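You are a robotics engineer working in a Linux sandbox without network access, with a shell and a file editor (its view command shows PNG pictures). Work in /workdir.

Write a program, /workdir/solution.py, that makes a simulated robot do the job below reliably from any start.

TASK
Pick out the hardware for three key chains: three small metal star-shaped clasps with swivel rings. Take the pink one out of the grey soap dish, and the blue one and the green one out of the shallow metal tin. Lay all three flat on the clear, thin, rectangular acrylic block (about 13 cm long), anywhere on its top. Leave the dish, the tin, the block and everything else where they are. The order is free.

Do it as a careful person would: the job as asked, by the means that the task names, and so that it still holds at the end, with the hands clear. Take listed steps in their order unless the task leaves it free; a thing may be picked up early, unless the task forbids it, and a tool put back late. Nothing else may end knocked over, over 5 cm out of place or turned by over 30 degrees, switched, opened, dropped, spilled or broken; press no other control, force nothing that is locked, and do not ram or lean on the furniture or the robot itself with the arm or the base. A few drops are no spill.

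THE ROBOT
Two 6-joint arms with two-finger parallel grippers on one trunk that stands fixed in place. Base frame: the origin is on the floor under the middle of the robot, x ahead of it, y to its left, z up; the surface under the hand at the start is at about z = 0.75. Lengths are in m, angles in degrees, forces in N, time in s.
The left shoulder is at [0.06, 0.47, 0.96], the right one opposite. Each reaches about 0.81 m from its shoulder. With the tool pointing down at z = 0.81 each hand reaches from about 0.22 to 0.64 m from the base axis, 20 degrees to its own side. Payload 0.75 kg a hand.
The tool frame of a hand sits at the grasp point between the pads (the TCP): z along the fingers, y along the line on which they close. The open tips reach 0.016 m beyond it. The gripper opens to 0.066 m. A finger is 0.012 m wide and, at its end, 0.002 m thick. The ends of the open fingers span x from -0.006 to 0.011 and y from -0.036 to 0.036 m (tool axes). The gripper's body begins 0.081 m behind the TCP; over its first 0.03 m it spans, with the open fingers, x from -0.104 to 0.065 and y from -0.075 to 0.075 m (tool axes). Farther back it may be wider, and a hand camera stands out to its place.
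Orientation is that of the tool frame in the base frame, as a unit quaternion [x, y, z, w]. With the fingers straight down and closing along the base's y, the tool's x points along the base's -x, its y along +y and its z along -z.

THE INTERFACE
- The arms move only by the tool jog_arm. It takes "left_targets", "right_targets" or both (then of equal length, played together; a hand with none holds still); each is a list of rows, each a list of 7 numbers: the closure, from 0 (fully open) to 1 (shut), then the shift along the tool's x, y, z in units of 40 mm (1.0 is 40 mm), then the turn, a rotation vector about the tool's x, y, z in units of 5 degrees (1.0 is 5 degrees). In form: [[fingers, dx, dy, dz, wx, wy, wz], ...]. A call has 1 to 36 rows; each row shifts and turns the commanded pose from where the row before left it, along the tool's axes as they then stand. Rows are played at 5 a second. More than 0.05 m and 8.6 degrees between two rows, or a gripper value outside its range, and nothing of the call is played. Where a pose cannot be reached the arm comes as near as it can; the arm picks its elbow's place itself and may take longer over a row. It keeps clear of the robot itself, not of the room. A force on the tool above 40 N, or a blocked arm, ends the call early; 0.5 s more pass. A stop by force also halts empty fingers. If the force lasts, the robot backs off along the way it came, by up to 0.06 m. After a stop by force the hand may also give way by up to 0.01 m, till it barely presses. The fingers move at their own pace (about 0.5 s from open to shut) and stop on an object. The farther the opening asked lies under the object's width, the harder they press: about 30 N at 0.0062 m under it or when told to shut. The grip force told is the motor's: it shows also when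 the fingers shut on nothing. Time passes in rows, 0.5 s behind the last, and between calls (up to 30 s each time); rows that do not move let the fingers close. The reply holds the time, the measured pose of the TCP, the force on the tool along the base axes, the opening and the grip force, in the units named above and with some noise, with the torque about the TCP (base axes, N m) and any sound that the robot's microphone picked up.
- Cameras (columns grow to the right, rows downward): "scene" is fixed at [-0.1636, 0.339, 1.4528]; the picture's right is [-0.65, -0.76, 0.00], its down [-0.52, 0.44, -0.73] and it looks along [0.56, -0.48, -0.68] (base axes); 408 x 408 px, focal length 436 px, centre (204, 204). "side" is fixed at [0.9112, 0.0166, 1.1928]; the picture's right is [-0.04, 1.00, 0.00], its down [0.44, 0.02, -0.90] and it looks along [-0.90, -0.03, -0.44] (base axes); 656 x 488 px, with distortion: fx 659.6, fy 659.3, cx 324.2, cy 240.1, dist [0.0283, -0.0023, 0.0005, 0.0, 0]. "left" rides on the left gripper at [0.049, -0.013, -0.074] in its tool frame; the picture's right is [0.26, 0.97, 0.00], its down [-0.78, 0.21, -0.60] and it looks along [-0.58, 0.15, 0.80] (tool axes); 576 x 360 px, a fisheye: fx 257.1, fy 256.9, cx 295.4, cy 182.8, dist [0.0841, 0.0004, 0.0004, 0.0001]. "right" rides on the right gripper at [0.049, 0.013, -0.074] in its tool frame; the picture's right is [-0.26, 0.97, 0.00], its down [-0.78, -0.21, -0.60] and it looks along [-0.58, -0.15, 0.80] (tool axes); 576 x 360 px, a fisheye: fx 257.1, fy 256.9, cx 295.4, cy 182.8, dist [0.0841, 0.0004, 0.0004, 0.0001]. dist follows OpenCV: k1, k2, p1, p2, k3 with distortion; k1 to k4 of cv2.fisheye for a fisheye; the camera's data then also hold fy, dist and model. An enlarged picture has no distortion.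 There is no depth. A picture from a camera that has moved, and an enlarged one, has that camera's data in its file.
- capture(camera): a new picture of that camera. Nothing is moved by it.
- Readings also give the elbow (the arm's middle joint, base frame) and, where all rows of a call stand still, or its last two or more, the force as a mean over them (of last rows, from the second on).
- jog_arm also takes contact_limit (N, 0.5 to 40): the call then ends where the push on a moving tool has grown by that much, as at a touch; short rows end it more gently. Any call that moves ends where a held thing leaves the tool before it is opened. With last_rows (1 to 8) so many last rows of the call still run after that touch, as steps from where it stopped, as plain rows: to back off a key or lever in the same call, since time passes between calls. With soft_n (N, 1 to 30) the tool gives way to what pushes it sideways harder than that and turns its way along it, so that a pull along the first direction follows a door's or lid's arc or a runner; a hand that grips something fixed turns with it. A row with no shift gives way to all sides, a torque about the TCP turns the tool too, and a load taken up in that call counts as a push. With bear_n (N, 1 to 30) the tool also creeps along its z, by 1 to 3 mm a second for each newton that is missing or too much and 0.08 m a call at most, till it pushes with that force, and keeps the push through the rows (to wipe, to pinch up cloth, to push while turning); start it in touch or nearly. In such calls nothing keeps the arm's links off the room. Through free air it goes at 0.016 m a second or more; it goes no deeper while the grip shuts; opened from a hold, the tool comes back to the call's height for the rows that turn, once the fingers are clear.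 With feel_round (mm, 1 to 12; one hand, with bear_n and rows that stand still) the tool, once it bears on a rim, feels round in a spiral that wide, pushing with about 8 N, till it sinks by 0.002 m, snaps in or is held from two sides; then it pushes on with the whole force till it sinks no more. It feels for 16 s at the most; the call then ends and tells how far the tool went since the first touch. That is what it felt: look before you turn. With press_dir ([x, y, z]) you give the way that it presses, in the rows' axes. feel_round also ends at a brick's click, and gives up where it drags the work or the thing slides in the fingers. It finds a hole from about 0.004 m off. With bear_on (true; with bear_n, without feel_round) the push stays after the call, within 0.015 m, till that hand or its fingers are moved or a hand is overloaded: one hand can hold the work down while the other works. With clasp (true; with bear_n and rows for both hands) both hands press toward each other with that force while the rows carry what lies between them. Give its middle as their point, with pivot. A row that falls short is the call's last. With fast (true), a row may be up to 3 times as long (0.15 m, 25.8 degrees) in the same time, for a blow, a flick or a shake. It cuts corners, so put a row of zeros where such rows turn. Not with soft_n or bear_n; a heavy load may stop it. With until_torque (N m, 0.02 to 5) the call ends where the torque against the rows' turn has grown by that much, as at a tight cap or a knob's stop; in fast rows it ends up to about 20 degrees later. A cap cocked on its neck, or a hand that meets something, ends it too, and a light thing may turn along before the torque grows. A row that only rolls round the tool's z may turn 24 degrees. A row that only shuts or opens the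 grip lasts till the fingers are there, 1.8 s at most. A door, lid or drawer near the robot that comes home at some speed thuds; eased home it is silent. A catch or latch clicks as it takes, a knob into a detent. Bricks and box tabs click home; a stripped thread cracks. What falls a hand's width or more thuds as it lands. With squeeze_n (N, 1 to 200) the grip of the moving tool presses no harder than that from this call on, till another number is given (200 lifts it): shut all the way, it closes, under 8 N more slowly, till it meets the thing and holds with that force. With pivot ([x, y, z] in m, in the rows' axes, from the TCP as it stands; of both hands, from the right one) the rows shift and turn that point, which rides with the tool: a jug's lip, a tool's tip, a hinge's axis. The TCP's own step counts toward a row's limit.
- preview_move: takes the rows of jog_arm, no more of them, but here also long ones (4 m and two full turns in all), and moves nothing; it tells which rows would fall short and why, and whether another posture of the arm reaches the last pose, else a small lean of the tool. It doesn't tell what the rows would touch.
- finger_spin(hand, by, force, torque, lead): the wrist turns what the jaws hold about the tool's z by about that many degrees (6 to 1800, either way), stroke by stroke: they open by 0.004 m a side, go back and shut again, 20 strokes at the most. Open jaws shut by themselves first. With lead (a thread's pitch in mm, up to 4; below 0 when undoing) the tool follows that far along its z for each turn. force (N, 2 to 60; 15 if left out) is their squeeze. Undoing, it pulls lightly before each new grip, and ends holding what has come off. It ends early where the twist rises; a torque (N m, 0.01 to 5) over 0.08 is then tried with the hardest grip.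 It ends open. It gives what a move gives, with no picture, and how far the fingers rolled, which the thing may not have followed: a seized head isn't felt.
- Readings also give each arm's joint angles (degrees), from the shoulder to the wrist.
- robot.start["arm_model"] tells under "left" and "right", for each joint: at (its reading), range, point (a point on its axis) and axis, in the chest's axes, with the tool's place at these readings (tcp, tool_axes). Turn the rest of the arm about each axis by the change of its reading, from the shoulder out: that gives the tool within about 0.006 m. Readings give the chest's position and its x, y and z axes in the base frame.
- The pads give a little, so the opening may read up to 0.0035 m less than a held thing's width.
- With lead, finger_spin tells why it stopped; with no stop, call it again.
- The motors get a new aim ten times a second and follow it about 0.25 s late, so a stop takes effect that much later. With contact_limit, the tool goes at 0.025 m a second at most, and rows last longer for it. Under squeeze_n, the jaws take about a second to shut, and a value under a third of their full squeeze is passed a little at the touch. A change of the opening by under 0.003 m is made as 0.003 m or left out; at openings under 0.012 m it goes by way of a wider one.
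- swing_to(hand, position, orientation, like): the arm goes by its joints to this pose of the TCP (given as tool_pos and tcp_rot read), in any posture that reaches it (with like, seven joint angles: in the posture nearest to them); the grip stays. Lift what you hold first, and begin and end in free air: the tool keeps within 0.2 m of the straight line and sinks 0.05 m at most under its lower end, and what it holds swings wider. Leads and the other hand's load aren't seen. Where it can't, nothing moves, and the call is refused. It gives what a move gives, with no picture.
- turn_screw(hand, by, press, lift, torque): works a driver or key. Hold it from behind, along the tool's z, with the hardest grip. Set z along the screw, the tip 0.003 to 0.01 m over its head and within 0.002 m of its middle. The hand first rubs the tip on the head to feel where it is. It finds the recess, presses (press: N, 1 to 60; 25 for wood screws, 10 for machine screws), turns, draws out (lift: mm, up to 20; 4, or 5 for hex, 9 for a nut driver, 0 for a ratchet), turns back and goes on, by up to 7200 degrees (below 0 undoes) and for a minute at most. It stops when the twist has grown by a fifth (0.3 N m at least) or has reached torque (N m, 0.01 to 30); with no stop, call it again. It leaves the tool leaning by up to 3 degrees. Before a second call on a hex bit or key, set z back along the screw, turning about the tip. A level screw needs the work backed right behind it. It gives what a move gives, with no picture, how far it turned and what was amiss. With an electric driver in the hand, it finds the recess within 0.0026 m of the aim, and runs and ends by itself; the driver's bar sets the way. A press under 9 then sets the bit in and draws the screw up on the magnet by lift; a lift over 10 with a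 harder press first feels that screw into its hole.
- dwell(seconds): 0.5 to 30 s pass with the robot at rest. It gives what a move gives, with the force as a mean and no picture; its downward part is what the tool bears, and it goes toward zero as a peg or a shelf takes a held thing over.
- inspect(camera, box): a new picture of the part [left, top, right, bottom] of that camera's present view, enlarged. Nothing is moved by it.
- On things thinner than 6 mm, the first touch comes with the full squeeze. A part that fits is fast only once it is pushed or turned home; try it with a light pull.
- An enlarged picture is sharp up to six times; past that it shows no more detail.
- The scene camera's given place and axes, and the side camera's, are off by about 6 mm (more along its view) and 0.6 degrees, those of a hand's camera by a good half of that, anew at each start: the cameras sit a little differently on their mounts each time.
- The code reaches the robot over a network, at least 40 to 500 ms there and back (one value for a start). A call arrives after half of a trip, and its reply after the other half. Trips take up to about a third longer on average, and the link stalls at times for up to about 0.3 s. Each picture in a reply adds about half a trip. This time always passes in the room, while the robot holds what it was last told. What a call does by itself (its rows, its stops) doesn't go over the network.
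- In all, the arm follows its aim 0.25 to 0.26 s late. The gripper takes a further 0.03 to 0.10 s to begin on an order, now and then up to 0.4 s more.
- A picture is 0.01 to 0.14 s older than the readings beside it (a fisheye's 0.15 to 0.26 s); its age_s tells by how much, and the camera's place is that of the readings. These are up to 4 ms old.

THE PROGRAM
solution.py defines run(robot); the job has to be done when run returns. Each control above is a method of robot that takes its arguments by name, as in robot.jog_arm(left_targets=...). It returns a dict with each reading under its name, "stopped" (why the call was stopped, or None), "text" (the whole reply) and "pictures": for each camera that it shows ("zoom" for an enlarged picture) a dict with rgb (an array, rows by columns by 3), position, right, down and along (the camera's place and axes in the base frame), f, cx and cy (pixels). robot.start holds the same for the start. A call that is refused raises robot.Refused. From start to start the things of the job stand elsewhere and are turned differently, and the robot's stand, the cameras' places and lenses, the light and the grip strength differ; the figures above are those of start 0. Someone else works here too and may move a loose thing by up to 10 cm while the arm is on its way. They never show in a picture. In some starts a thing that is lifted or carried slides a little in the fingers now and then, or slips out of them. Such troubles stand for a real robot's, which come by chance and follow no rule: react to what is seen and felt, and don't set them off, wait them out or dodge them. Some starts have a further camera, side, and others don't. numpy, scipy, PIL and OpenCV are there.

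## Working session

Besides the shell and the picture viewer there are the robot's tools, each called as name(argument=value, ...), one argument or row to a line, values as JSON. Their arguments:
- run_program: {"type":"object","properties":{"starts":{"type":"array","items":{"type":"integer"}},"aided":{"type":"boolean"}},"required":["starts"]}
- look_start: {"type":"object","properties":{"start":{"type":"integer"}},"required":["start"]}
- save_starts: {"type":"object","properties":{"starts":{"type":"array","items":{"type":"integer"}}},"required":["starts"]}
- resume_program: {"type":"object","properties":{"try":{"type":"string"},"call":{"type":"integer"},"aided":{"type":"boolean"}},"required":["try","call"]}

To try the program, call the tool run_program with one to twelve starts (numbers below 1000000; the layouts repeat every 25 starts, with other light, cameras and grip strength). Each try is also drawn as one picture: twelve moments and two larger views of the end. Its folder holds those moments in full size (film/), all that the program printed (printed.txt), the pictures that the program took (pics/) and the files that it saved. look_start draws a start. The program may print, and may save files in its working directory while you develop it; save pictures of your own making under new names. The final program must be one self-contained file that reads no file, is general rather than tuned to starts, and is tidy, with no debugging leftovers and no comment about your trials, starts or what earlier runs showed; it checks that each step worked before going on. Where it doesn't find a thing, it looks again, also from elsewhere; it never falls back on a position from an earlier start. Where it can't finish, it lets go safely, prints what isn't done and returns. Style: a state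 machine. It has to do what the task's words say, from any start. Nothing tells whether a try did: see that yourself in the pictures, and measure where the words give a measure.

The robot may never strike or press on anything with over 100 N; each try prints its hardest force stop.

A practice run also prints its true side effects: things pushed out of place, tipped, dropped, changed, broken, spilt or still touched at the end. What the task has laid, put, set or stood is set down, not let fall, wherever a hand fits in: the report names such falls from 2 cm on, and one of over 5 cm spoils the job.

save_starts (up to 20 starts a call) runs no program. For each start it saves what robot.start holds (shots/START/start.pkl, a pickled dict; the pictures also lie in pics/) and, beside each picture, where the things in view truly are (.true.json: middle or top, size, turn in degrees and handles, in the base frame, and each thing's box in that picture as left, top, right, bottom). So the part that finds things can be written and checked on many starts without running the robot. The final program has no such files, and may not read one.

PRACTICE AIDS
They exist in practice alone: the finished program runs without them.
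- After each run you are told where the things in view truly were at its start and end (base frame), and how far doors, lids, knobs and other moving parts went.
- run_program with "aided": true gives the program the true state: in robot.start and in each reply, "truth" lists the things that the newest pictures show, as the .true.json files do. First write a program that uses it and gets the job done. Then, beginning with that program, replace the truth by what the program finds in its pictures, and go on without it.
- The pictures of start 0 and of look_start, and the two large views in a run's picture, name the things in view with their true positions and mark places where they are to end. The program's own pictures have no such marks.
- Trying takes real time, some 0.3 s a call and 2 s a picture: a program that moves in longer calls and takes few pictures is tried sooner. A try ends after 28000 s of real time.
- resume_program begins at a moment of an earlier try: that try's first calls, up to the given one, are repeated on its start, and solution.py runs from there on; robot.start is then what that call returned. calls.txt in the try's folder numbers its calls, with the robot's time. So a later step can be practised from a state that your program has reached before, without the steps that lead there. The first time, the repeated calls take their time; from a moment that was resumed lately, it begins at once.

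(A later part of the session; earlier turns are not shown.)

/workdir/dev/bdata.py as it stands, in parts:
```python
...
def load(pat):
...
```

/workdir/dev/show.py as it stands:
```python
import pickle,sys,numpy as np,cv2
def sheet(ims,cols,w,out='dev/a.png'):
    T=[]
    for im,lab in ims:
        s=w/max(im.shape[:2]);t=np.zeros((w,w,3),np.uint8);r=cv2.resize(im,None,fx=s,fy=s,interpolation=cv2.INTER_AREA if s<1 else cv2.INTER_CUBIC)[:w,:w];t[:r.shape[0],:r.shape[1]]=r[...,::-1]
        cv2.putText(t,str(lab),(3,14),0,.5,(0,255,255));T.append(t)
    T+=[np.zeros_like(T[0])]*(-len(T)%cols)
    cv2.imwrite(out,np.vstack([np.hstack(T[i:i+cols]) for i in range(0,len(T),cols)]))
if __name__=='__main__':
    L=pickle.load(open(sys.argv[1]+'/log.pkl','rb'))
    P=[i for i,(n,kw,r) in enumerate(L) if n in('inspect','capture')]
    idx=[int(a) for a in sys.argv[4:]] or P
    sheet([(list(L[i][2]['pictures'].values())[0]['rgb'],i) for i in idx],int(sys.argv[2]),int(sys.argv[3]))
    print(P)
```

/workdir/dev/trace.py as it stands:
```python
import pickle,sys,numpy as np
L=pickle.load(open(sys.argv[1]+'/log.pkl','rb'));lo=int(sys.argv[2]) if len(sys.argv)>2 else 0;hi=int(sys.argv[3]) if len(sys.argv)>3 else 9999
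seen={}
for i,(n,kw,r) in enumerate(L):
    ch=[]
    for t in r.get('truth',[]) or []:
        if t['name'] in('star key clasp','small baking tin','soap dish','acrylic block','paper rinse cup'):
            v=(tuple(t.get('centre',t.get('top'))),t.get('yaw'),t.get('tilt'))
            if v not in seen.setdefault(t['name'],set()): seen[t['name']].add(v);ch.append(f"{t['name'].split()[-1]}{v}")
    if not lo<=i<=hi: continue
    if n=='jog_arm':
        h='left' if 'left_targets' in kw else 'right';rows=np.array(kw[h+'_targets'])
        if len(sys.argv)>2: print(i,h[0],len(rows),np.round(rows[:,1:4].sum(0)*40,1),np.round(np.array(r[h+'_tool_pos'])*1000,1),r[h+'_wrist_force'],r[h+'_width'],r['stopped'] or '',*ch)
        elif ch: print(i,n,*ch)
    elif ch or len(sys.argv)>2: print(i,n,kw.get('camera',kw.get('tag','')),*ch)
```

run_program(
  starts=[2,8,36,1,7],
  aided=true,
)

```text
start 2: the program ran to its end; ended at 286 s after 224 calls; force stops 0; side effects: none; picture: runs/010_start2/film.png
truly, at the start (base frame, m): star key clasp middle [0.338, -0.219, 0.761], turned -95.0 degrees; acrylic block top [0.295, -0.004, 0.759], turned 11.0 degrees; star key clasp middle [0.371, 0.146, 0.756], turned -90.0 degrees; star key clasp middle [0.37, 0.196, 0.756], turned -90.0 degrees; green swivel ring middle [0.383, 0.173, 0.756], turned to 0.0 degrees (shut 0.0, open 360.0); blue swivel ring middle [0.377, 0.158, 0.756], turned to -0.0 degrees (shut 0.0, open 360.0); small baking tin middle [0.37, 0.17, 0.757], turned -90.0 degrees; thick paintbrush middle [0.481, -0.033, 0.845], turned 124.0 degrees; bottle cap middle [0.562, 0.096, 0.841], turned -43.0 degrees; paper cup middle [0.552, 0.168, 0.806], turned -90.0 degrees; medium paintbrush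 middle [0.487, -0.017, 0.832], turned 127.0 degrees; thin paintbrush middle [0.485, -0.006, 0.826], turned 154.0 degrees; paper rinse cup middle [0.469, -0.008, 0.806], turned -90.0 degrees; crumpled tissue middle [0.493, 0.061, 0.757]; paint bottle middle [0.562, 0.096, 0.796], turned -43.0 degrees; bear key charm middle [0.396, -0.067, 0.754], turned -90.0 degrees
truly, at the end (base frame, m): star key clasp middle [0.331, 0.013, 0.761], turned -133.0 degrees; acrylic block top [0.298, -0.002, 0.759], turned 11.0 degrees; star key clasp middle [0.3, -0.004, 0.761], turned -64.0 degrees; star key clasp middle [0.279, 0.001, 0.761], turned -153.0 degrees; unpainted bear middle [0.321, 0.41, 0.754], turned -75.0 degrees; unpainted bear middle [0.301, 0.48, 0.754], turned -110.0 degrees; unpainted heart middle [0.384, 0.45, 0.754], turned -80.0 degrees; soap dish middle [0.341, -0.219, 0.762], turned 0.0 degrees; unpainted heart middle [0.399, 0.516, 0.754], turned -125.0 degrees; acrylic clay roller middle [0.36, 0.593, 0.762], turned -87.0 degrees; silicone clay shaper middle [0.51, 0.455, 0.753], turned 7.0 degrees; small baking tin middle [0.376, 0.166, 0.757], turned -90.0 degrees; varnish brush middle [0.54, 0.41, 0.754], turned -10.0 degrees; clay cat charm middle [0.41, -0.14, 0.757], turned -90.0 degrees; ink pad lid middle [0.568, -0.39, 0.763], turned to -0.0 degrees (shut 0.0, open 170.0); charm clasp middle [0.407, -0.137, 0.752], turned to 0.0 degrees (shut 0.0, open 360.0)
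truly, parts that move: green swivel ring turns from 0 (shut) to 360 (open) degrees: 0 at the start, 0 to 0 on the way, -0 at the end; blue swivel ring turns from 0 (shut) to 360 (open) degrees: -0 at the start, -0 to 11 on the way, 11 at the end; case snap tab turns from 0 (shut) to 25 (open) degrees: -0 at the start, -0 to -0 on the way, -0 at the end; yellow swivel ring turns from -100 (shut) to 100 (open) degrees: -0 at the start, -0 to -0 on the way, -0 at the end; pink swivel ring turns from 0 (shut) to 360 (open) degrees: 2.8 at the start, 2.8 to 2.8 on the way, 2.8 at the end; pink clasp gate turns from 0 (shut) to 28 (open) degrees: -0 at the start, -0 to -0 on the way, -0 at the end; green clasp gate turns from 0 (shut) to 28 (open) degrees: -0 at the start, -0 to -0 on the way, -0 at the end; blue clasp gate turns from 0 (shut) to 28 (open) degrees: -0 at the start, -0 to 2.9 on the way, -0 at the end
search, blue clasp: the clasp did not keep still
All three clasps lie on the block.

start 8: the program ran to its end; ended at 277 s after 216 calls; force stops 0; side effects: none; picture: runs/010_start8/film.png
truly, at the start (base frame, m): star key clasp middle [0.388, -0.269, 0.761], turned -95.0 degrees; acrylic block top [0.359, -0.029, 0.759], turned -5.0 degrees; star key clasp middle [0.421, 0.096, 0.756], turned -90.0 degrees; star key clasp middle [0.42, 0.146, 0.756], turned -90.0 degrees; pink clasp gate middle [0.38, -0.276, 0.762], turned to -0.0 degrees (shut 0.0, open 28.0); pink swivel ring middle [0.398, -0.292, 0.761], turned to 2.8 degrees (shut 0.0, open 360.0); soap dish middle [0.39, -0.27, 0.762], turned 0.0 degrees; thick paintbrush middle [0.531, -0.083, 0.845], turned 124.0 degrees; green clasp gate middle [0.413, 0.137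, 0.756], turned to -0.0 degrees (shut 0.0, open 28.0); clay cat charm middle [0.46, -0.19, 0.757], turned -90.0 degrees; small baking tin middle [0.42, 0.12, 0.757], turned -90.0 degrees; blue swivel ring middle [0.427, 0.108, 0.756], turned to -0.0 degrees (shut 0.0, open 360.0); green swivel ring middle [0.433, 0.123, 0.756], turned to 0.0 degrees (shut 0.0, open 360.0); yellow swivel ring middle [0.455, -0.167, 0.752], turned to -0.0 degrees (shut -100.0, open 100.0); medium paintbrush middle [0.537, -0.068, 0.832], turned 127.0 degrees; bear key charm middle [0.446, -0.117, 0.754], turned -90.0 degrees
truly, at the end (base frame, m): star key clasp middle [0.4, -0.017, 0.761], turned -129.0 degrees; acrylic block top [0.36, -0.026, 0.759], turned -5.0 degrees; star key clasp middle [0.367, -0.032, 0.761], turned -79.0 degrees; star key clasp middle [0.332, -0.025, 0.761], turned 178.0 degrees; unpainted bear middle [0.351, 0.43, 0.754], turned -110.0 degrees; unpainted bear middle [0.371, 0.36, 0.754], turned -75.0 degrees; soap dish middle [0.387, -0.268, 0.762], turned 0.0 degrees; unpainted heart middle [0.434, 0.4, 0.754], turned -80.0 degrees; unpainted heart middle [0.449, 0.465, 0.754], turned -125.0 degrees; acrylic clay roller middle [0.41, 0.543, 0.762], turned -87.0 degrees; clay cat charm middle [0.46, -0.19, 0.757], turned -90.0 degrees; silicone clay shaper middle [0.56, 0.405, 0.753], turned 7.0 degrees; yellow swivel ring middle [0.455, -0.167, 0.752], turned to -0.0 degrees (shut -100.0, open 100.0); chain link middle [0.459, -0.157, 0.752], turned to 1.1 degrees (shut -100.0, open 100.0); chain link middle [0.46, -0.151, 0.752], turned to -0.0 degrees (shut -100.0, open 100.0); chain link middle [0.462, -0.146, 0.752], turned to -0.1 degrees (shut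 -100.0, open 100.0)
truly, parts that move: pink clasp gate turns from 0 (shut) to 28 (open) degrees: -0 at the start, -0 to -0 on the way, -0 at the end; pink swivel ring turns from 0 (shut) to 360 (open) degrees: 2.8 at the start, 2.8 to 3.1 on the way, 3 at the end; green clasp gate turns from 0 (shut) to 28 (open) degrees: -0 at the start, -0 to -0 on the way, -0 at the end; blue swivel ring turns from 0 (shut) to 360 (open) degrees: -0 at the start, -0 to -0 on the way, 0 at the end; green swivel ring turns from 0 (shut) to 360 (open) degrees: 0 at the start, 0 to 0 on the way, 0 at the end; yellow swivel ring turns from -100 (shut) to 100 (open) degrees: -0 at the start, -0 to -0 on the way, -0 at the end; blue clasp gate turns from 0 (shut) to 28 (open) degrees: -0 at the start, -0 to 2.9 on the way, -0 at the end; charm clasp turns from 0 (shut) to 360 (open) degrees: 0 at the start, 0 to 0 on the way, 0 at the end
All three clasps lie on the block.

start 36: the program ran to its end; ended at 270 s after 211 calls; force stops 0; side effects: none; picture: runs/010_start36/film.png
truly, at the start (base frame, m): star key clasp middle [0.338, -0.219, 0.761], turned -95.0 degrees; acrylic block top [0.298, -0.029, 0.759], turned -164.0 degrees; star key clasp middle [0.371, 0.146, 0.756], turned -90.0 degrees; star key clasp middle [0.37, 0.196, 0.756], turned -90.0 degrees; thick paintbrush middle [0.481, -0.033, 0.845], turned 124.0 degrees; medium paintbrush middle [0.487, -0.018, 0.832], turned 127.0 degrees; thin paintbrush middle [0.485, -0.007, 0.826], turned 154.0 degrees; case snap tab middle [0.52, -0.052, 0.817], turned to -0.0 degrees (shut 0.0, open 25.0); clay cat charm middle [0.41, -0.14, 0.757], turned -90.0 degrees; yellow swivel ring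 middle [0.405, -0.117, 0.752], turned to -0.0 degrees (shut -100.0, open 100.0); paper rinse cup middle [0.469, -0.009, 0.806], turned -90.0 degrees; bear key charm middle [0.396, -0.067, 0.754], turned -90.0 degrees; case lid middle [0.533, -0.076, 0.786], turned to 136.2 degrees (shut 0.0, open 136.0); glue tube middle [0.475, -0.066, 0.756], turned -90.0 degrees; soap dish middle [0.34, -0.22, 0.762], turned 0.0 degrees; pink clasp gate middle [0.33, -0.226, 0.762], turned to -0.0 degrees (shut 0.0, open 28.0)
truly, at the end (base frame, m): star key clasp middle [0.335, -0.006, 0.761], turned -124.0 degrees; acrylic block top [0.299, -0.026, 0.759], turned -164.0 degrees; star key clasp middle [0.307, -0.031, 0.761], turned -59.0 degrees; star key clasp middle [0.279, -0.031, 0.761], turned -161.0 degrees; unpainted bear middle [0.321, 0.41, 0.754], turned -75.0 degrees; unpainted bear middle [0.301, 0.48, 0.754], turned -110.0 degrees; unpainted heart middle [0.384, 0.45, 0.754], turned -80.0 degrees; soap dish middle [0.34, -0.218, 0.762], turned -1.0 degrees; unpainted heart middle [0.399, 0.515, 0.754], turned -125.0 degrees; acrylic clay roller middle [0.36, 0.593, 0.762], turned -87.0 degrees; silicone clay shaper middle [0.51, 0.455, 0.753], turned 7.0 degrees; small baking tin middle [0.385, 0.161, 0.757], turned -90.0 degrees; varnish brush middle [0.54, 0.41, 0.754], turned -10.0 degrees; ink pad lid middle [0.568, -0.39, 0.763], turned to -0.0 degrees (shut 0.0, open 170.0); clay cat charm middle [0.41, -0.14, 0.757], turned -90.0 degrees; ink pad middle [0.57, -0.39, 0.755], turned -82.0 degrees
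truly, parts that move: case snap tab turns from 0 (shut) to 25 (open) degrees: -0 at the start, -0 to -0 on the way, -0 at the end; yellow swivel ring turns from -100 (shut) to 100 (open) degrees: -0 at the start, -0 to -0 on the way, -0 at the end; case lid turns from 0 (shut) to 136 (open) degrees: 136.2 at the start, 136.2 to 136.2 on the way, 136.2 at the end; pink clasp gate turns from 0 (shut) to 28 (open) degrees: -0 at the start, -0 to -0 on the way, -0 at the end; pink swivel ring turns from 0 (shut) to 360 (open) degrees: 2.8 at the start, 2.8 to 2.8 on the way, 2.8 at the end; green clasp gate turns from 0 (shut) to 28 (open) degrees: -0 at the start, -0 to -0 on the way, -0 at the end; green swivel ring turns from 0 (shut) to 360 (open) degrees: 0 at the start, 0 to 0 on the way, -0 at the end; blue clasp gate turns from 0 (shut) to 28 (open) degrees: -0 at the start, -0 to 2.9 on the way, -0 at the end
All three clasps lie on the block.

start 1: the program ran to its end; ended at 307 s after 212 calls; force stops 0; side effects: none; picture: runs/010_start1/film.png
truly, at the start (base frame, m): star key clasp middle [0.338, -0.219, 0.761], turned -95.0 degrees; acrylic block top [0.303, -0.031, 0.759], turned -47.0 degrees; star key clasp middle [0.371, 0.146, 0.756], turned -90.0 degrees; star key clasp middle [0.37, 0.196, 0.756], turned -90.0 degrees; clay cat charm middle [0.41, -0.14, 0.757], turned -90.0 degrees; pink clasp gate middle [0.33, -0.226, 0.762], turned to -0.0 degrees (shut 0.0, open 28.0); thick paintbrush middle [0.481, -0.033, 0.845], turned 124.0 degrees; soap dish middle [0.34, -0.22, 0.762], turned 0.0 degrees; pink swivel ring middle [0.348, -0.242, 0.761], turned to 2.8 degrees (shut 0.0, open 360.0); charm clasp middle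 [0.407, -0.137, 0.752], turned to 0.0 degrees (shut 0.0, open 360.0); yellow swivel ring middle [0.405, -0.117, 0.752], turned to -0.0 degrees (shut -100.0, open 100.0); green clasp gate middle [0.363, 0.187, 0.756], turned to -0.0 degrees (shut 0.0, open 28.0); green swivel ring middle [0.383, 0.173, 0.756], turned to 0.0 degrees (shut 0.0, open 360.0); small baking tin middle [0.37, 0.17, 0.757], turned -90.0 degrees; blue swivel ring middle [0.377, 0.158, 0.756], turned to -0.0 degrees (shut 0.0, open 360.0); medium paintbrush middle [0.487, -0.018, 0.832], turned 127.0 degrees
truly, at the end (base frame, m): star key clasp middle [0.32, -0.06, 0.761], turned -34.0 degrees; acrylic block top [0.303, -0.034, 0.759], turned -47.0 degrees; star key clasp middle [0.301, -0.037, 0.761], turned -113.0 degrees; star key clasp middle [0.271, -0.001, 0.761], turned -100.0 degrees; unpainted bear middle [0.321, 0.41, 0.754], turned -75.0 degrees; unpainted bear middle [0.301, 0.48, 0.754], turned -110.0 degrees; unpainted heart middle [0.384, 0.45, 0.754], turned -80.0 degrees; soap dish middle [0.34, -0.219, 0.762], turned 0.0 degrees; unpainted heart middle [0.399, 0.515, 0.754], turned -125.0 degrees; acrylic clay roller middle [0.36, 0.593, 0.762], turned -87.0 degrees; silicone clay shaper middle [0.51, 0.455, 0.753], turned 7.0 degrees; small baking tin middle [0.375, 0.166, 0.757], turned -90.0 degrees; varnish brush middle [0.54, 0.41, 0.754], turned -10.0 degrees; ink pad lid middle [0.568, -0.39, 0.763], turned to -0.0 degrees (shut 0.0, open 170.0); clay cat charm middle [0.41, -0.14, 0.757], turned -90.0 degrees; charm clasp middle [0.407, -0.137, 0.752], turned to 0.0 degrees (shut 0.0, open 360.0)
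truly, parts that move: pink clasp gate turns from 0 (shut) to 28 (open) degrees: -0 at the start, -0 to -0 on the way, -0 at the end; pink swivel ring turns from 0 (shut) to 360 (open) degrees: 2.8 at the start, 2.8 to 2.8 on the way, 2.8 at the end; charm clasp turns from 0 (shut) to 360 (open) degrees: 0 at the start, 0 to 0 on the way, 0 at the end; yellow swivel ring turns from -100 (shut) to 100 (open) degrees: -0 at the start, -0 to -0 on the way, -0 at the end; green clasp gate turns from 0 (shut) to 28 (open) degrees: -0 at the start, -0 to -0 on the way, -0 at the end; green swivel ring turns from 0 (shut) to 360 (open) degrees: 0 at the start, -0.1 to 0 on the way, -0.1 at the end; blue swivel ring turns from 0 (shut) to 360 (open) degrees: -0 at the start, -0 to -0 on the way, 0 at the end; case snap tab turns from 0 (shut) to 25 (open) degrees: -0 at the start, -0 to -0 on the way, -0 at the end
All three clasps lie on the block.

start 7: the program ran to its end; ended at 530 s after 395 calls; force stops 6, the hardest at 48 N; side effects: none; picture: runs/010_start7/film.png
truly, at the start (base frame, m): star key clasp middle [0.288, -0.169, 0.761], turned -95.0 degrees; acrylic block top [0.257, -0.009, 0.759], turned -72.0 degrees; star key clasp middle [0.321, 0.196, 0.756], turned -90.0 degrees; star key clasp middle [0.32, 0.246, 0.756], turned -90.0 degrees; thick paintbrush middle [0.431, 0.017, 0.845], turned 124.0 degrees; medium paintbrush middle [0.437, 0.032, 0.832], turned 127.0 degrees; bottle cap middle [0.512, 0.146, 0.841], turned -43.0 degrees; thin paintbrush middle [0.435, 0.043, 0.826], turned 154.0 degrees; green swivel ring middle [0.333, 0.223, 0.756], turned to 0.0 degrees (shut 0.0, open 360.0); green clasp gate middle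 [0.313, 0.237, 0.756], turned to -0.0 degrees (shut 0.0, open 28.0); blue swivel ring middle [0.327, 0.208, 0.756], turned to -0.0 degrees (shut 0.0, open 360.0); paper cup middle [0.502, 0.218, 0.806], turned -90.0 degrees; acrylic block middle [0.257, -0.009, 0.754], turned -72.0 degrees; blue clasp gate middle [0.315, 0.201, 0.756], turned to -0.0 degrees (shut 0.0, open 28.0); small baking tin middle [0.32, 0.22, 0.757], turned -90.0 degrees; paper rinse cup middle [0.419, 0.041, 0.806], turned -90.0 degrees
truly, at the end (base frame, m): star key clasp middle [0.293, -0.184, 0.76], turned -6.0 degrees; acrylic block top [0.256, -0.013, 0.759], turned -70.0 degrees; star key clasp middle [0.248, -0.015, 0.761], turned -139.0 degrees; star key clasp middle [0.238, 0.028, 0.761], turned -61.0 degrees; unpainted bear middle [0.271, 0.46, 0.754], turned -75.0 degrees; unpainted heart middle [0.334, 0.5, 0.754], turned -80.0 degrees; unpainted bear middle [0.251, 0.53, 0.754], turned -110.0 degrees; small baking tin middle [0.32, 0.218, 0.757], turned -90.0 degrees; pink clasp gate middle [0.3, -0.191, 0.759], turned to -0.0 degrees (shut 0.0, open 28.0); pink swivel ring middle [0.316, -0.174, 0.762], turned to 3.2 degrees (shut 0.0, open 360.0); unpainted heart middle [0.349, 0.566, 0.754], turned -125.0 degrees; silicone clay shaper middle [0.46, 0.505, 0.753], turned 7.0 degrees; varnish brush middle [0.49, 0.46, 0.754], turned -10.0 degrees; soap dish middle [0.298, -0.162, 0.762], turned -3.0 degrees; ink pad lid middle [0.518, -0.34, 0.763], turned to -0.0 degrees (shut 0.0, open 170.0); ink pad middle [0.52, -0.34, 0.755], turned -82.0 degrees
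truly, parts that move: green swivel ring turns from 0 (shut) to 360 (open) degrees: 0 at the start, 0 to 0 on the way, 0 at the end; green clasp gate turns from 0 (shut) to 28 (open) degrees: -0 at the start, -0 to -0 on the way, -0 at the end; blue swivel ring turns from 0 (shut) to 360 (open) degrees: -0 at the start, -0 to 0.2 on the way, 0.2 at the end; blue clasp gate turns from 0 (shut) to 28 (open) degrees: -0 at the start, -0 to 3.2 on the way, -0 at the end; pink swivel ring turns from 0 (shut) to 360 (open) degrees: 2.8 at the start, 2.8 to 3.2 on the way, 3.2 at the end; pink clasp gate turns from 0 (shut) to 28 (open) degrees: -0 at the start, -0 to -0 on the way, -0 at the end; pliers handle turns from 0 (shut) to 34 (open) degrees: -0 at the start, -0 to -0 on the way, -0 at the end; case snap tab turns from 0 (shut) to 25 (open) degrees: -0 at the start, -0 to -0 on the way, -0 at the end
search, blue clasp: the clasp is not where it was
grip, green clasp: the clasp is not where it was
grip, green clasp: the clasp is not where it was
carry, pink clasp: the right arm was stopped: stopped in row 1 (right hand): the held thing left the tool; the commanded pose is now the measured one
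grip, pink clasp: the right arm was stopped: stopped in row 1 (right hand): the force on the tool passed its limit at 40 N (the readings are from after the stop); the commanded pose is now the measured one
grip, pink clasp: the right arm was stopped: stopped in row 1 (right hand): the force on the tool passed its limit at 40 N (the readings are from after the stop); the commanded pose is now the measured one
grip, pink clasp: the right arm was stopped: stopped in row 1 (right hand): the force on the tool passed its limit at 45 N (the readings are from after the stop); the commanded pose is now the measured one
grip, pink clasp: the right arm was stopped: stopped in row 1 (right hand): the force on the tool passed its limit at 44 N (the readings are from after the stop); the commanded pose is now the measured one
grip, pink clasp: the right arm was stopped: stopped in row 1 (right hand): the force on the tool passed its limit at 48 N (the readings are from after the stop); the commanded pose is now the measured one
grip, pink clasp: the right arm was stopped: stopped in row 1 (right hand): the force on the tool passed its limit at 42 N (the readings are from after the stop); the commanded pose is now the measured one
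Not on the block: pink
```

```bash
cd /workdir && cat runs/010_start7/debug.txt | cut -c1-170; for s in 2 8 36 1; do echo "== $s"; grep -v wide runs/010_start$s/debug.txt | cut -c1-150; done
```

```text
[4] fingers left [-4.6 -1.6  0.3] 0.79 0
[6] fingers right [ 9.3  1.2 -6. ] 0.7 0
[19] search, blue clasp: the clasp is not where it was
[36]   wide [251. -14. 759.] -72 [ 42.  38. 140. 137.]
[38]   wide [251.3 -15.  759. ] -72 [ 36.  40. 141. 121.]
[62] grip blue skew [0.5 1.3 1.2] yaw -155 miss [-1.2  0.5 -0.5] True
[66]   held 0.0194 0.77 0.77 [-1.  -0.2  0.4] [ 4. -6.] 0
[75]   held 0.0194 0.76 0.76 [-0.7 -0.4 -0.2] [ 3. -3.] 0
[75]   place [ 1.2 -7.8] yaw -162 lean 0 shift 1.7 [ 67.  57.  63. 151.]
[90]   wide [252.8 -19.7 759. ] -72 [ 33.  39. 121. 134.]
[91]   laid blue 0.96 [ -1.7 -10.2] edge 3.0 clear 100.0
[95]   wide [250.9 -20.3 759. ] -72 [ 39.  46. 114. 149.]
[96]   laid blue 0.96 [-1.6 -8.5] edge 4.7 clear 100.0
[110] grip, green clasp: the clasp is not where it was
[116]   wide [253.1 -20.7 759. ] -72 [ 25.  46. 104. 105.]
[117]   laid blue 0.96 [-2.9 -9.8] edge 3.5 clear 100.0
[137] grip, green clasp: the clasp is not where it was
[143]   wide [253.1 -20.7 759. ] -72 [ 32.  53. 127. 129.]
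[144]   laid blue 0.96 [-3.  -9.4] edge 3.8 clear 100.0
[166] grip green skew [0.4 0.6 1.7] yaw 66 miss [-0.2 -1.5 -1. ] True
[170]   held 0.0255 0.93 0.93 [ 0.6  0.1 -1.2] [-2. -1.] -3
[180]   held 0.0255 0.9 0.9 [ 0.2 -0.1 -0.9] [-0. -0.] -3
[180]   place [-42.2  -6.3] yaw 91 lean 0 shift 5.3 [ 21.   0. 102. 119.]
[183]   held 0.0255 0.91 0.91 [ 0.2 -0.1 -0.9] [0. 0.] -3
[183]   place [-42.2  -6.3] yaw 91 lean 0 shift 1.0 [  3.   0. 102. 105.]
[197]   wide [253.  -19.8 759. ] -69 [ 27.  38. 104. 104.]
[198]   laid blue 0.96 [-1.9 -9.9] edge 3.4 clear 100.0
[198]   laid green 0.95 [-45.1  -4. ] edge 3.3 clear 14.1
[217]   wide [261.5 -13.9 759. ] -72 [ 47.  55. 135. 159.]
[218]   laid blue 0.96 [-1.9 -8.7] edge 4.6 clear 100.0
[218]   laid green 0.96 [-44.8  -2.4] edge 3.6 clear 13.8
[239] grip pink skew [ 3.4  2.  -1.2] yaw 61 miss [ 1.4 -1.4 -1.7] True
[243]   held 0.0251 0.93 0.93 [ 1.9  0.  -1.8] [ 2. -1.] -6
[244] carry, pink clasp: the right arm was stopped: stopped in row 1 (right hand): the held thing left the tool; the commanded pose is now the measured one
[249]   wide [261.5 -13.9 759. ] -72 [ 45.  56. 145. 156.]
[250]   laid blue 0.96 [-1.6 -9.3] edge 3.9 clear 100.0
[250]   laid green 0.95 [-44.5  -3.2] edge 3.9 clear 13.7
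[269] grip, pink clasp: the right arm was stopped: stopped in row 1 (right hand): the force on the tool passed its limit at 40 N (the readings are from after the stop); t
[274]   wide [257.  -19.6 759. ] -72 [ 45.  60. 145. 161.]
[275]   laid blue 0.96 [-1.  -8.5] edge 4.7 clear 100.0
[275]   laid green 0.96 [-43.9  -3.4] edge 4.5 clear 13.8
[292] grip, pink clasp: the right arm was stopped: stopped in row 1 (right hand): the force on the tool passed its limit at 40 N (the readings are from after the stop); t
[297]   wide [261.8 -14.8 759. ] -72 [ 45.  56. 140. 165.]
[298]   laid blue 0.96 [-1.3 -8.8] edge 4.5 clear 100.0
[298]   laid green 0.96 [-44.3  -2.9] edge 4.2 clear 14.0
[321] grip, pink clasp: the right arm was stopped: stopped in row 1 (right hand): the force on the tool passed its limit at 45 N (the readings are from after the stop); t
[326]   wide [260.9 -15.2 759. ] -72 [ 47.  57. 147. 166.]
[327]   laid blue 0.96 [-1.5 -8.4] edge 4.9 clear 100.0
[327]   laid green 0.96 [-44.4  -2.5] edge 4.0 clear 13.7
[345] grip, pink clasp: the right arm was stopped: stopped in row 1 (right hand): the force on the tool passed its limit at 44 N (the readings are from after the stop); t
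[350]   wide [258.  -19.2 759. ] -72 [ 44.  62. 142. 161.]
[351]   laid blue 0.96 [-2.1 -8.6] edge 4.6 clear 100.0
[351]   laid green 0.95 [-45.   -3.4] edge 3.4 clear 14.0
[370] grip, pink clasp: the right arm was stopped: stopped in row 1 (right hand): the force on the tool passed its limit at 48 N (the readings are from after the stop); t
[375]   wide [257.7 -18.3 759. ] -72 [ 47.  58. 146. 155.]
[376]   laid blue 0.96 [-1.9 -8.7] edge 4.5 clear 100.0
[376]   laid green 0.96 [-44.8  -3.3] edge 3.6 clear 13.7
[393] grip, pink clasp: the right arm was stopped: stopped in row 1 (right hand): the force on the tool passed its limit at 42 N (the readings are from after the stop); t
[395] Not on the block: pink
== 2
[4] fingers left [ 5.6 -2.4 -0.2] 0.73 0
[6] fingers right [ 1.7 -0.6 -3.6] 0.87 0
[19] search, blue clasp: the clasp did not keep still
[58] grip blue skew [-0.7 -1.8 -2.4] yaw -117 miss [ 0.3  0.4 -0.7] True
[62]   held 0.0192 0.98 0.97 [ 1.3  0.1 -0.7] [2. 1.] 7
[70]   held 0.0192 0.9 0.89 [ 1.4  0.3 -0.8] [1. 4.] 7
[70]   place [ 2.3 -4.6] yaw -73 lean 0 shift 3.2 [ 0. 45. 24. 96.]
[87]   laid blue 0.97 [ 1.6 -4.3] edge 7.6 clear 100.0
[92]   laid blue 0.97 [ 1.4 -3.8] edge 7.0 clear 100.0
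[115] grip green skew [-0.5 -2.2 -2.5] yaw -115 miss [ 0.7 -1.6 -2.4] True
[119]   held 0.0254 0.7 0.7 [ 1.7 -0.4 -3.6] [1. 1.] 2
[129]   held 0.0254 0.05 0.05 [ 27.2 -11.7 -72. ] [ 1. -1.] 1
[129]   place [-27.5   7.5] yaw -177 lean 0 shift 8.1 [ 11.   0. 125. 112.]
[132]   held 0.0254 0.06 0.06 [ 27.2 -11.6 -72.3] [-5.  5.] 1
[132]   place [-27.5   7.5] yaw -177 lean 0 shift 2.0 [ 18.   0. 123. 109.]
[149]   laid blue 0.97 [ 1.6 -3.5] edge 6.9 clear 100.0
[149]   laid green 0.96 [-17.4   7.2] edge 3.8 clear 1.0
[169]   laid blue 0.97 [ 1.9 -2.5] edge 6.0 clear 100.0
[169]   laid green 0.97 [-16.8   8.5] edge 2.5 clear 1.3
[191] grip pink skew [ 2.8 -0.4 -5.8] yaw -119 miss [-0.3 -0.3 -1.6] True
[195]   held 0.0254 0.7 0.7 [ 1.2 -0.2 -3.3] [3. 1.] 1
[205]   held 0.0254 0.64 0.64 [ 1.2 -0.3 -3.1] [ 4. -2.] 0
[205]   place [32.6  8.9] yaw -157 lean 0 shift 1.9 [ 0. 62. 45. 82.]
[223]   laid blue 0.97 [ 1.6 -3.9] edge 7.2 clear 100.0
[223]   laid green 0.97 [-17.4   6.6] edge 4.4 clear 1.1
[223]   laid pink 0.98 [35.1  9.2] edge 2.1 clear 8.5
[224] All three clasps lie on the block.
== 8
[4] fingers left [-1.6  0.2  2.8] 0.85 0
[8] fingers right [ 3.7 -0.9 -3.4] 0.69 -20
[54] grip blue skew [-1.6 -0.1  2.2] yaw -107 miss [-1.4  1.6 -0.6] True
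[58]   held 0.0195 0.97 0.97 [-0.6  0.2 -0.7] [2. 1.] 2
[65]   held 0.0195 0.96 0.96 [-0.8  0.4 -0.1] [3. 2.] 2
[65]   place [ 2.3 -2.8] yaw -97 lean 2 shift 3.8 [  0.  48.   1. 162.]
[83]   laid blue 0.97 [ 6.1 -7.4] edge 6.2 clear 100.0
[88]   laid blue 0.97 [ 6.7 -7.2] edge 6.3 clear 100.0
[113] grip green skew [-1.6  0.1  2.4] yaw -114 miss [-0.8  0.6 -2.4] True
[117]   held 0.0253 0.69 0.69 [-0.3 -0.3 -3.5] [3. 1.] -3
[125]   held 0.0253 0.72 0.71 [-0.8 -0.3 -2.6] [5. 4.] -1
[125]   place [-25.4   4.3] yaw 151 lean 0 shift 5.4 [  0.  31. 103. 131.]
[128]   held 0.0253 0.71 0.71 [-0.6 -0.4 -3.1] [5. 4.] -1
[128]   place [-25.7   4.2] yaw 151 lean 0 shift 0.2 [  0.   9. 100. 127.]
[146]   laid blue 0.97 [ 6.2 -6.6] edge 6.9 clear 100.0
[146]   laid green 0.97 [-28.8  -0.9] edge 4.0 clear 13.2
[166]   laid blue 0.97 [ 6.3 -5.9] edge 7.6 clear 100.0
[166]   laid green 0.97 [-28.9   0.1] edge 5.2 clear 13.4
[188] grip pink skew [-0.2 -0.9 -2. ] yaw -119 miss [ 0.9  0.1 -1.3] True
[192]   held 0.0253 0.7 0.7 [-0.1 -0.1 -3. ] [3. 1.] -2
[202]   held 0.0253 0.63 0.63 [-0.  -0.2 -3.1] [ 4. -1.] -2
[202]   place [35.5 10.4] yaw -154 lean 0 shift 4.9 [ 0. 62. 74. 48.]
[215]   laid blue 0.97 [ 6.4 -5.6] edge 7.8 clear 100.0
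[215]   laid green 0.97 [-28.9  -0.2] edge 4.5 clear 13.3
[215]   laid pink 0.98 [38.  13.2] edge -0.1 clear 8.8
[216] All three clasps lie on the block.
== 36
[4] fingers left [ 0.6 -0.  -0.8] 0.84 0
[6] fingers right [ 3.8  2.1 -7.3] 0.74 0
[44] grip blue skew [-1.4 -0.8  4.5] yaw -106 miss [-0.6  2.  -1. ] True
[48]   held 0.0195 0.97 0.97 [-0.3  0.1 -0.9] [3. 0.] 1
[61]   held 0.0192 0.88 0.87 [-0.2  0.2 -1. ] [2. 2.] 1
[61]   place [ 2.3 -3.1] yaw -75 lean 0 shift 3.2 [ 35.  42.  38. 153.]
[80]   laid blue 0.97 [ 4.6 -7.7] edge 5.8 clear 100.0
[85]   laid blue 0.97 [ 5.8 -7.9] edge 5.7 clear 100.0
[108] grip green skew [-1.2 -0.8  4.5] yaw -114 miss [-0.   0.4 -2.4] True
[112]   held 0.0253 0.67 0.67 [ 0.2 -0.5 -3.9] [2. 1.] -2
[122]   held 0.0253 0.6 0.6 [ 0.8 -1.1 -5.7] [1. 2.] -2
[122]   place [-24.5   4.5] yaw 172 lean 0 shift 2.8 [ 32.   0. 122. 123.]
[133]   laid blue 0.97 [ 5.8 -7.1] edge 6.5 clear 100.0
[133]   laid green 0.97 [-21.1   2.4] edge 6.7 clear 6.9
[153]   laid blue 0.97 [ 7.3 -7.1] edge 6.4 clear 100.0
[153]   laid green 0.97 [-19.2   2. ] edge 6.2 clear 6.3
[176] grip pink skew [ 1.9  3.5 -4.3] yaw -120 miss [ 1.4 -0.4 -1.4] True
[180]   held 0.0253 0.7 0.7 [ 1.2 -0.1 -3.3] [2. 3.] 1
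[190]   held 0.0253 0.66 0.66 [ 0.9 -0.3 -2.6] [2. 2.] 1
[190]   place [35.8  8.9] yaw -148 lean 0 shift 1.3 [ 0. 54. 52. 47.]
[210]   laid blue 0.97 [ 7.  -7.5] edge 6.0 clear 100.0
[210]   laid green 0.97 [-19.3   1.4] edge 5.7 clear 6.5
[210]   laid pink 0.97 [40.2 10. ] edge 1.5 clear 9.0
[211] All three clasps lie on the block.
== 1
[4] fingers left [ 1.7 -2.6 -1.2] 0.79 0
[6] fingers right [ 2.4  2.2 -1. ] 0.77 0
[46] grip blue skew [-0.1 -0.3  4.8] yaw -106 miss [-0.4  0.4 -0.9] True
[50]   held 0.0194 0.97 0.97 [-1.4  0.1 -0.5] [3. 0.] 0
[59]   held 0.0194 0.95 0.94 [-1.7  0.   0.4] [ 5. -2.] -1
[59]   place [ 1.1 -2.7] yaw -130 lean 0 shift 2.5 [ 39.  50.   4. 158.]
[76]   laid blue 0.96 [-1.3 -4.7] edge 7.6 clear 100.0
[81]   laid blue 0.96 [-1.1 -5.8] edge 7.3 clear 100.0
[104] grip green skew [ 0.2 -0.1  4.7] yaw -114 miss [-0.4  1.2 -2.8] True
[108]   held 0.0178 -0.02 -0.05 [ 33.7  -7.4 -66.7] [11.  7.] -32
[117]   held 0.0178 0.01 0.0 [ 27.4  -7.3 -54.6] [-23.   9.] -6
[117]   place [-45.5   6. ] yaw -143 lean 0 shift 5.4 [ 12.  58.   7. 165.]
[120]   held 0.0178 0.04 0.04 [ 25.7  -7.  -51.8] [-25.   8.] -8
[120]   place [-45.5   6. ] yaw -142 lean 0 shift 1.2 [ 19.  57.  27. 178.]
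[137]   laid blue 0.96 [-0.  -6.3] edge 6.8 clear 100.0
[137]   laid green 0.96 [-45.7  -4.1] edge 3.2 clear 8.0
[157]   laid blue 0.96 [-1.2 -4.7] edge 7.6 clear 100.0
[157]   laid green 0.96 [-47.2  -1.6] edge 1.6 clear 8.2
[180] grip pink skew [ 0.6 -1.5  2.3] yaw 61 miss [ 0.1 -0.9 -1.2] True
[184]   held 0.0254 0.96 0.96 [ 0.2 -0.1 -1.2] [3. 1.] -2
[192]   held 0.0254 0.92 0.9 [ 0.7 -0.1 -1.9] [4. 2.] -1
[192]   place [30.4 -7.3] yaw 121 lean 0 shift 8.8 [17. 54. 29. 94.]
[195]   held 0.0254 0.93 0.91 [ 0.4 -0.2 -1.2] [3. 2.] -2
[195]   place [30.7 -7.5] yaw 121 lean 0 shift 0.3 [20. 62. 46. 96.]
[211]   laid blue 0.96 [-1.3 -4.9] edge 7.9 clear 100.0
[211]   laid green 0.96 [-47.1  -0.9] edge 1.6 clear 8.2
[211]   laid pink 0.96 [31.2 -5.8] edge 5.4 clear 8.2
[212] All three clasps lie on the block.
```

```bash
cd /workdir && python3 dev/trace.py runs/010_start7 228 294 | cut -c1-210; python3 dev/show.py runs/010_start7 4 390 239 243 247 260 264 287 | tail -1 | cut -c1-600
```

```text
228 r 4 [-0.9  0.9 28.9] [ 292.9 -164.8  811.6] [2.9, 1.8, 6.1] 0.0361 
229 inspect right
230 r 1 [ 3.7  1.9 20.8] [ 290.6 -167.6  790.5] [1.6, 2.9, 6.2] 0.0361 
231 r 2 [0. 0. 0.] [ 290.4 -168.2  789.6] [0.4, 2.1, 5.6] 0.0361 
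232 inspect right
233 r 1 [-0.4 -0.   5. ] [ 289.6 -171.5  782.1] [-7.4, -11.9, 3.0] 0.0361 
234 r 1 [-3.4  1.1  3.1] [ 290.4 -169.4  779.4] [-5.1, -8.0, 6.3] 0.0361 
235 r 1 [-1.1  0.7  1.9] [ 289.7 -168.6  777.2] [-6.5, -10.1, 6.2] 0.0361 
236 r 1 [-0.6 -0.3  1.5] [ 289.3 -166.8  775.2] [-6.3, -7.2, 5.2] 0.0361 
237 r 1 [ 0.8 -1.5  1.6] [ 289.9 -166.1  775.2] [-4.8, -4.3, 8.4] 0.0357  clasp((0.289, -0.169, 0.761), -95.0, 1)
238 r 1 [0.7 0.2 1.5] [ 290.  -166.1  775.1] [-1.5, 1.0, 11.0] 0.0357 
239 inspect right
240 r 5 [0. 0. 0.] [ 291.4 -166.   775.2] [-0.7, -0.4, 10.6] 0.0251  clasp((0.288, -0.168, 0.761), -89.0, 1) dish((0.291, -0.169, 0.762), -2.0, 0)
241 r 5 [0. 0. 0.] [ 291.4 -165.9  775.2] [0.1, 0.6, 12.3] 0.0251 
242 r 2 [-10.3  -3.3 -23.6] [ 295.4 -162.5  783.9] [7.7, 12.6, -7.8] 0.0251  clasp((0.293, -0.164, 0.77), -89.0, 2) dish((0.292, -0.169, 0.762), -2.0, 0)
243 inspect right
244 r 1 [ -0.4  -1.4 -19.9] [ 294.1 -165.2  802.4] [0.1, -0.7, -1.1] 0.0 stopped in row 1 (right hand): the held thing left the tool; the commanded pose is now the measured one clasp((0.288, -0.189, 0.761), -6.
245 r 8 [   2.9  -11.5 -183.2] [ 293.2 -166.7  973.6] [1.2, 0.4, -8.1] 0.0 
246 r 11 [16.7  5.6 -0.3] [ 278.8 -168.7  979.2] [10.3, 12.9, 0.5] 0.0657 
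247 inspect right
248 r 9 [ 28.3 155.5 -10.2] [244.9 -18.1 990.1] [-7.7, -21.9, -6.5] 0.0657 
249 inspect right
250 inspect right
251 r 20 [114.4 -74.6   6.7] [ 286.8 -189.5  980.7] [8.9, 13.9, 1.5] 0.0357 
252 r 7 [ -6.2  -3.1 101.8] [ 291.  -189.5  891.1] [1.0, 2.1, 6.4] 0.0357 
253 inspect right
254 r 4 [-4.5 32.7 34.4] [ 269.6 -218.9  849. ] [8.1, 10.4, -2.1] 0.0357 
255 inspect right
256 r 5 [  2.5 -69.1  -4.7] [ 307.5 -163.2  857.9] [-7.6, -12.7, 0.6] 0.0357 
257 inspect right
258 r 4 [-3.7 34.  25.1] [ 286.4 -190.4  824.5] [8.3, 11.7, -4.7] 0.0357 
259 inspect right
260 r 4 [-0.7 -0.4 25.1] [ 289.3 -186.6  810.4] [2.1, 3.1, 5.5] 0.0357 
261 inspect right
262 r 1 [ 0.2  6.2 20.1] [ 287.5 -191.4  791.4] [0.9, 2.4, 6.8] 0.0357 
263 r 1 [-0.   2.7  0.1] [ 287.3 -194.2  789.7] [7.3, 9.8, 9.0] 0.0357  clasp((0.288, -0.19, 0.762), -6.0, 18) dish((0.291, -0.169, 0.764), -2.0, 4)
264 r 2 [0. 0. 0.] [ 287.2 -194.5  789.7] [5.7, 8.4, 9.7] 0.0357  dish((0.291, -0.17, 0.765), -2.0, 4)
265 inspect right
266 r 1 [-1.1 -0.8  4.9] [ 287.2 -193.4  789.7] [1.1, 2.7, 19.5] 0.0361  clasp((0.288, -0.189, 0.761), -6.0, 16) dish((0.291, -0.169, 0.763), -2.0, 2)
267 r 1 [-0.9  1.   5. ] [ 287.5 -192.6  790.2] [-0.9, -1.0, 30.8] 0.0369 
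268 r 1 [-0.8  1.8  5. ] [ 287.6 -192.5  790.3] [-5.0, -4.8, 37.5] 0.0369  dish((0.292, -0.168, 0.762), -2.0, 0)
269 r 1 [-0.8  1.9  5. ] [ 287.5 -192.2  790.2] [-0.7, 0.7, 2.9] 0.0361 stopped in row 1 (right hand): the force on the tool passed its limit at 40 N (the readings are from after the stop); the commanded pose i
270 r 8 [  12.9   -0.3 -195.4] [ 287.  -194.   975.6] [1.6, 0.1, -8.3] 0.0357 
271 r 22 [ 3.3 10.4 -0.4] [ 274.3 -193.6  979.2] [8.2, 9.3, -0.9] 0.0657 
272 inspect right
273 r 10 [ 27.4 179.1  -7.5] [244.2 -17.4 985.9] [-7.5, -19.8, -5.8] 0.0657 
274 inspect right
275 inspect right
276 r 8 [ -87.8 -166.6    8.4] [ 292.2 -198.4  979.2] [8.2, 11.1, 0.3] 0.0361 
277 r 7 [  6.2   0.2 101.8] [ 292.6 -198.9  888.9] [2.1, 1.5, 7.5] 0.0361 
278 inspect right
279 r 5 [ 3.3 37.4 35.7] [ 309.2 -169.6  848.8] [-8.5, -12.2, 3.0] 0.0361 
280 inspect right
281 r 5 [ -0.7 -69.2  -1.7] [ 273.3 -226.9  842.9] [7.8, 11.6, -5.5] 0.0361 
282 inspect right
283 r 4 [ 2.1 36.1 21.3] [ 291.2 -198.5  830.3] [-6.7, -9.2, 4.4] 0.0361 
284 inspect right
285 r 4 [ 1.4  0.5 26.9] [ 295.  -193.1  806.3] [1.7, 1.9, 6.2] 0.0361 
286 inspect right
287 r 1 [ 1.3 -2.9 18.3] [ 291.2 -198.   790.1] [-11.4, -12.1, 15.1] 0.0369 
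288 r 1 [-1.   3.  -0.1] [ 292.9 -196.   789.8] [-11.6, -12.4, 15.2] 0.0369  clasp((0.289, -0.187, 0.761), -6.0, 14) dish((0.293, -0.167, 0.762), -2.0, 0)
289 r 2 [0. 0. 0.] [ 293.  -195.8  789.8] [-12.1, -13.7, 14.7] 0.0369  clasp((0.29, -0.187, 0.761), -6.0, 14) dish((0.293, -0.166, 0.762), -2.0, 0)
290 inspect right
291 r 1 [-1.   3.   4.9] [ 294.5 -194.3  790. ] [-13.2, -15.3, 27.5] 0.0376  clasp((0.291, -0.186, 0.761), -6.0, 14) dish((0.294, -0.165, 0.762), -2.0, 0)
292 r 1 [-0.6  0.5  5. ] [ 296.7 -192.3  790.2] [-1.0, -0.2, 3.0] 0.0365 stopped in row 1 (right hand): the force on the tool passed its limit at 40 N (the readings are from after the stop); the commanded pose 
293 r 8 [ -10.6   -5.6 -195.4] [ 295.5 -193.5  974.4] [0.4, 1.7, -7.8] 0.0361  clasp((0.293, -0.184, 0.761), -6.0, 14)
294 r 7 [19.1 -5.2 -0.6] [ 277.7 -189.6  979.6] [10.1, 13.6, 1.7] 0.0661 Traceback (most recent call last):
  File "/workdir/dev/show.py", line 13, in <module>
    sheet([(list(L[i][2]['pictures'].values())[0]['rgb'],i) for i in idx],int(sys.argv[2]),int(sys.argv[3]))
            ~~~~~~~~~~~~~~~~~~~~~~~~~~~~~~~~~~^^^
IndexError: list index out of range
```

```bash
cd /workdir && python3 dev/show.py runs/010_start7 3 500 239 243 247 261 265 290 >/dev/null
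```

```text
(no output)
```

View /workdir/dev/a.png

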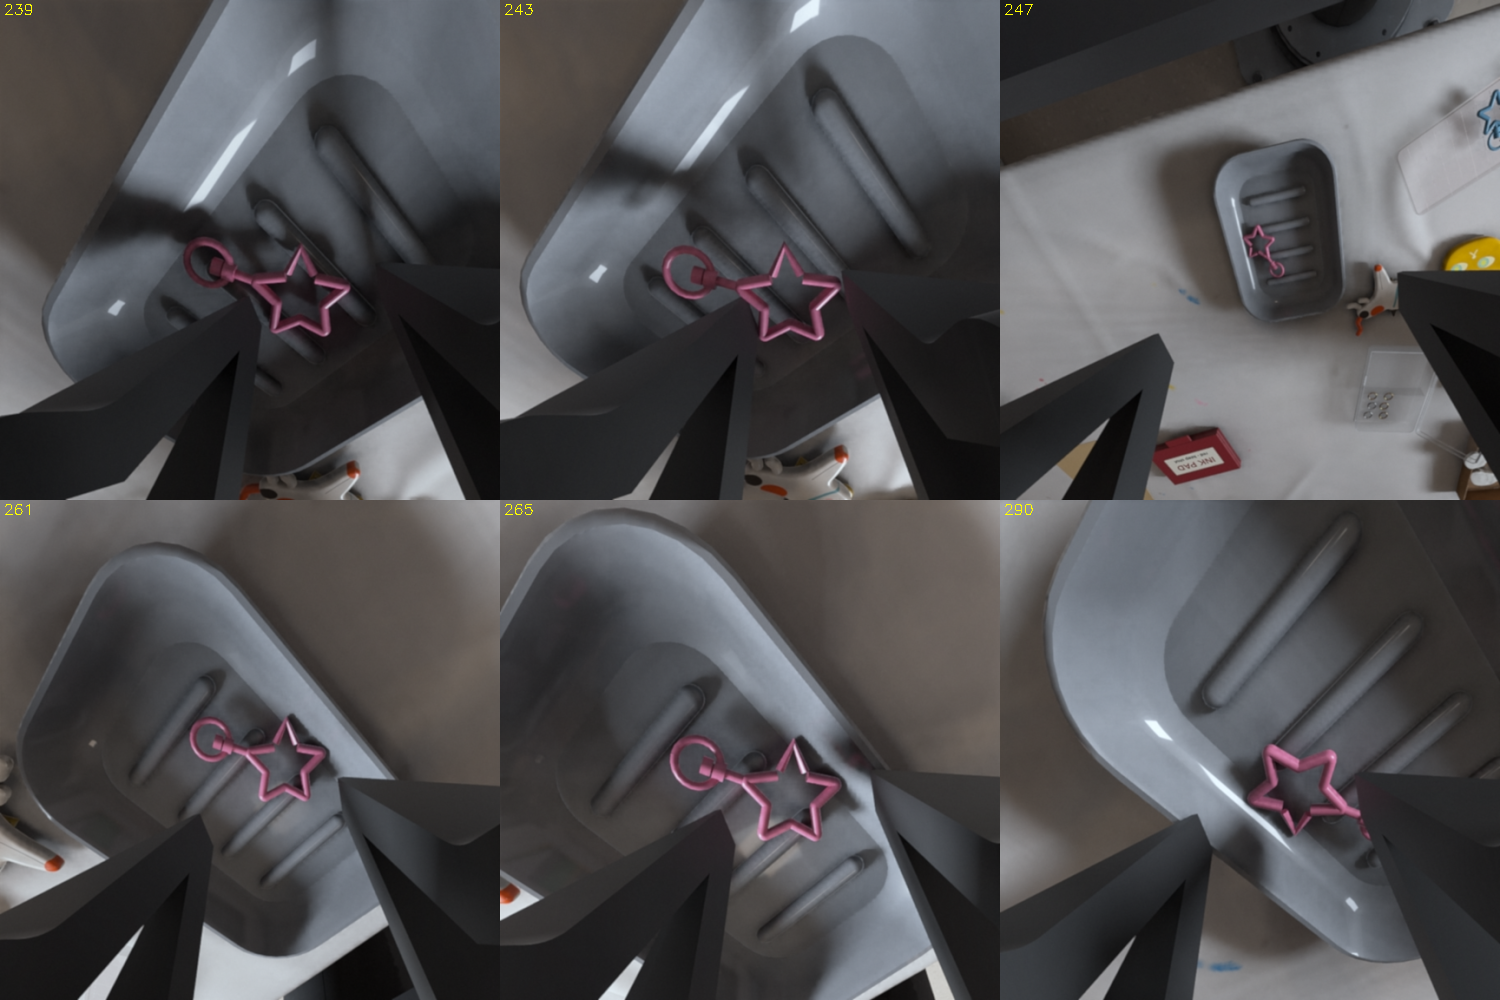

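```bash
cd /workdir && python3 dev/trace.py runs/010_start7 | cut -c1-200 | awk '$1<170' | grep clasp | head -20; python3 - <<'EOF'
import pickle,sys
sys.path.insert(0,'dev');from show import sheet
ims=[]
for run,idx in(('010_start7',[19,110,137]),('010_start2',[119,129,132]),('010_start1',[104,108,117])):
    L=pickle.load(open(f'runs/{run}/log.pkl','rb'))
    for i in idx: ims.append((L[i][2]['pictures']['zoom']['rgb'],f'{run} {i}'))
sheet(ims,3,480)
EOF
```

```text
0 start  clasp((0.288, -0.169, 0.761), -95.0, 1) block((0.257, -0.009, 0.759), -72.0, None) clasp((0.321, 0.196, 0.756), -90.0, 0) clasp((0.32, 0.246, 0.756), -90.0, 0) block((0.257, -0.009, 0.754), -
18 jog_arm clasp((0.293, 0.189, 0.756), -138.0, 0)
63 jog_arm clasp((0.292, 0.192, 0.756), -139.0, 0) clasp((0.321, 0.245, 0.756), -90.0, 0) tin((0.32, 0.219, 0.757), -90.0, 0)
65 jog_arm clasp((0.293, 0.189, 0.76), -139.0, 1)
66 inspect left clasp((0.293, 0.189, 0.761), -139.0, 1)
67 jog_arm clasp((0.291, 0.191, 0.782), -139.0, 1)
68 jog_arm clasp((0.291, 0.191, 0.783), -139.0, 1)
69 jog_arm clasp((0.288, 0.147, 0.796), -142.0, 2)
70 jog_arm clasp((0.275, 0.108, 0.783), -143.0, 0)
71 jog_arm clasp((0.267, 0.069, 0.784), -144.0, 1)
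72 jog_arm clasp((0.257, 0.028, 0.784), -146.0, 0)
73 jog_arm clasp((0.249, -0.014, 0.782), -146.0, 0)
74 jog_arm clasp((0.249, -0.015, 0.782), -146.0, 0)
76 jog_arm clasp((0.247, -0.014, 0.776), -141.0, 1)
77 jog_arm clasp((0.25, -0.018, 0.776), -141.0, 1)
78 jog_arm clasp((0.249, -0.016, 0.771), -141.0, 1)
79 jog_arm clasp((0.25, -0.013, 0.765), -141.0, 0)
80 jog_arm clasp((0.25, -0.012, 0.763), -141.0, 0)
81 jog_arm clasp((0.249, -0.011, 0.761), -141.0, 0)
83 jog_arm block((0.257, -0.009, 0.759), -71.0, None) clasp((0.249, -0.012, 0.761), -141.0, 0) block((0.257, -0.009, 0.754), -71.0, 0)
```

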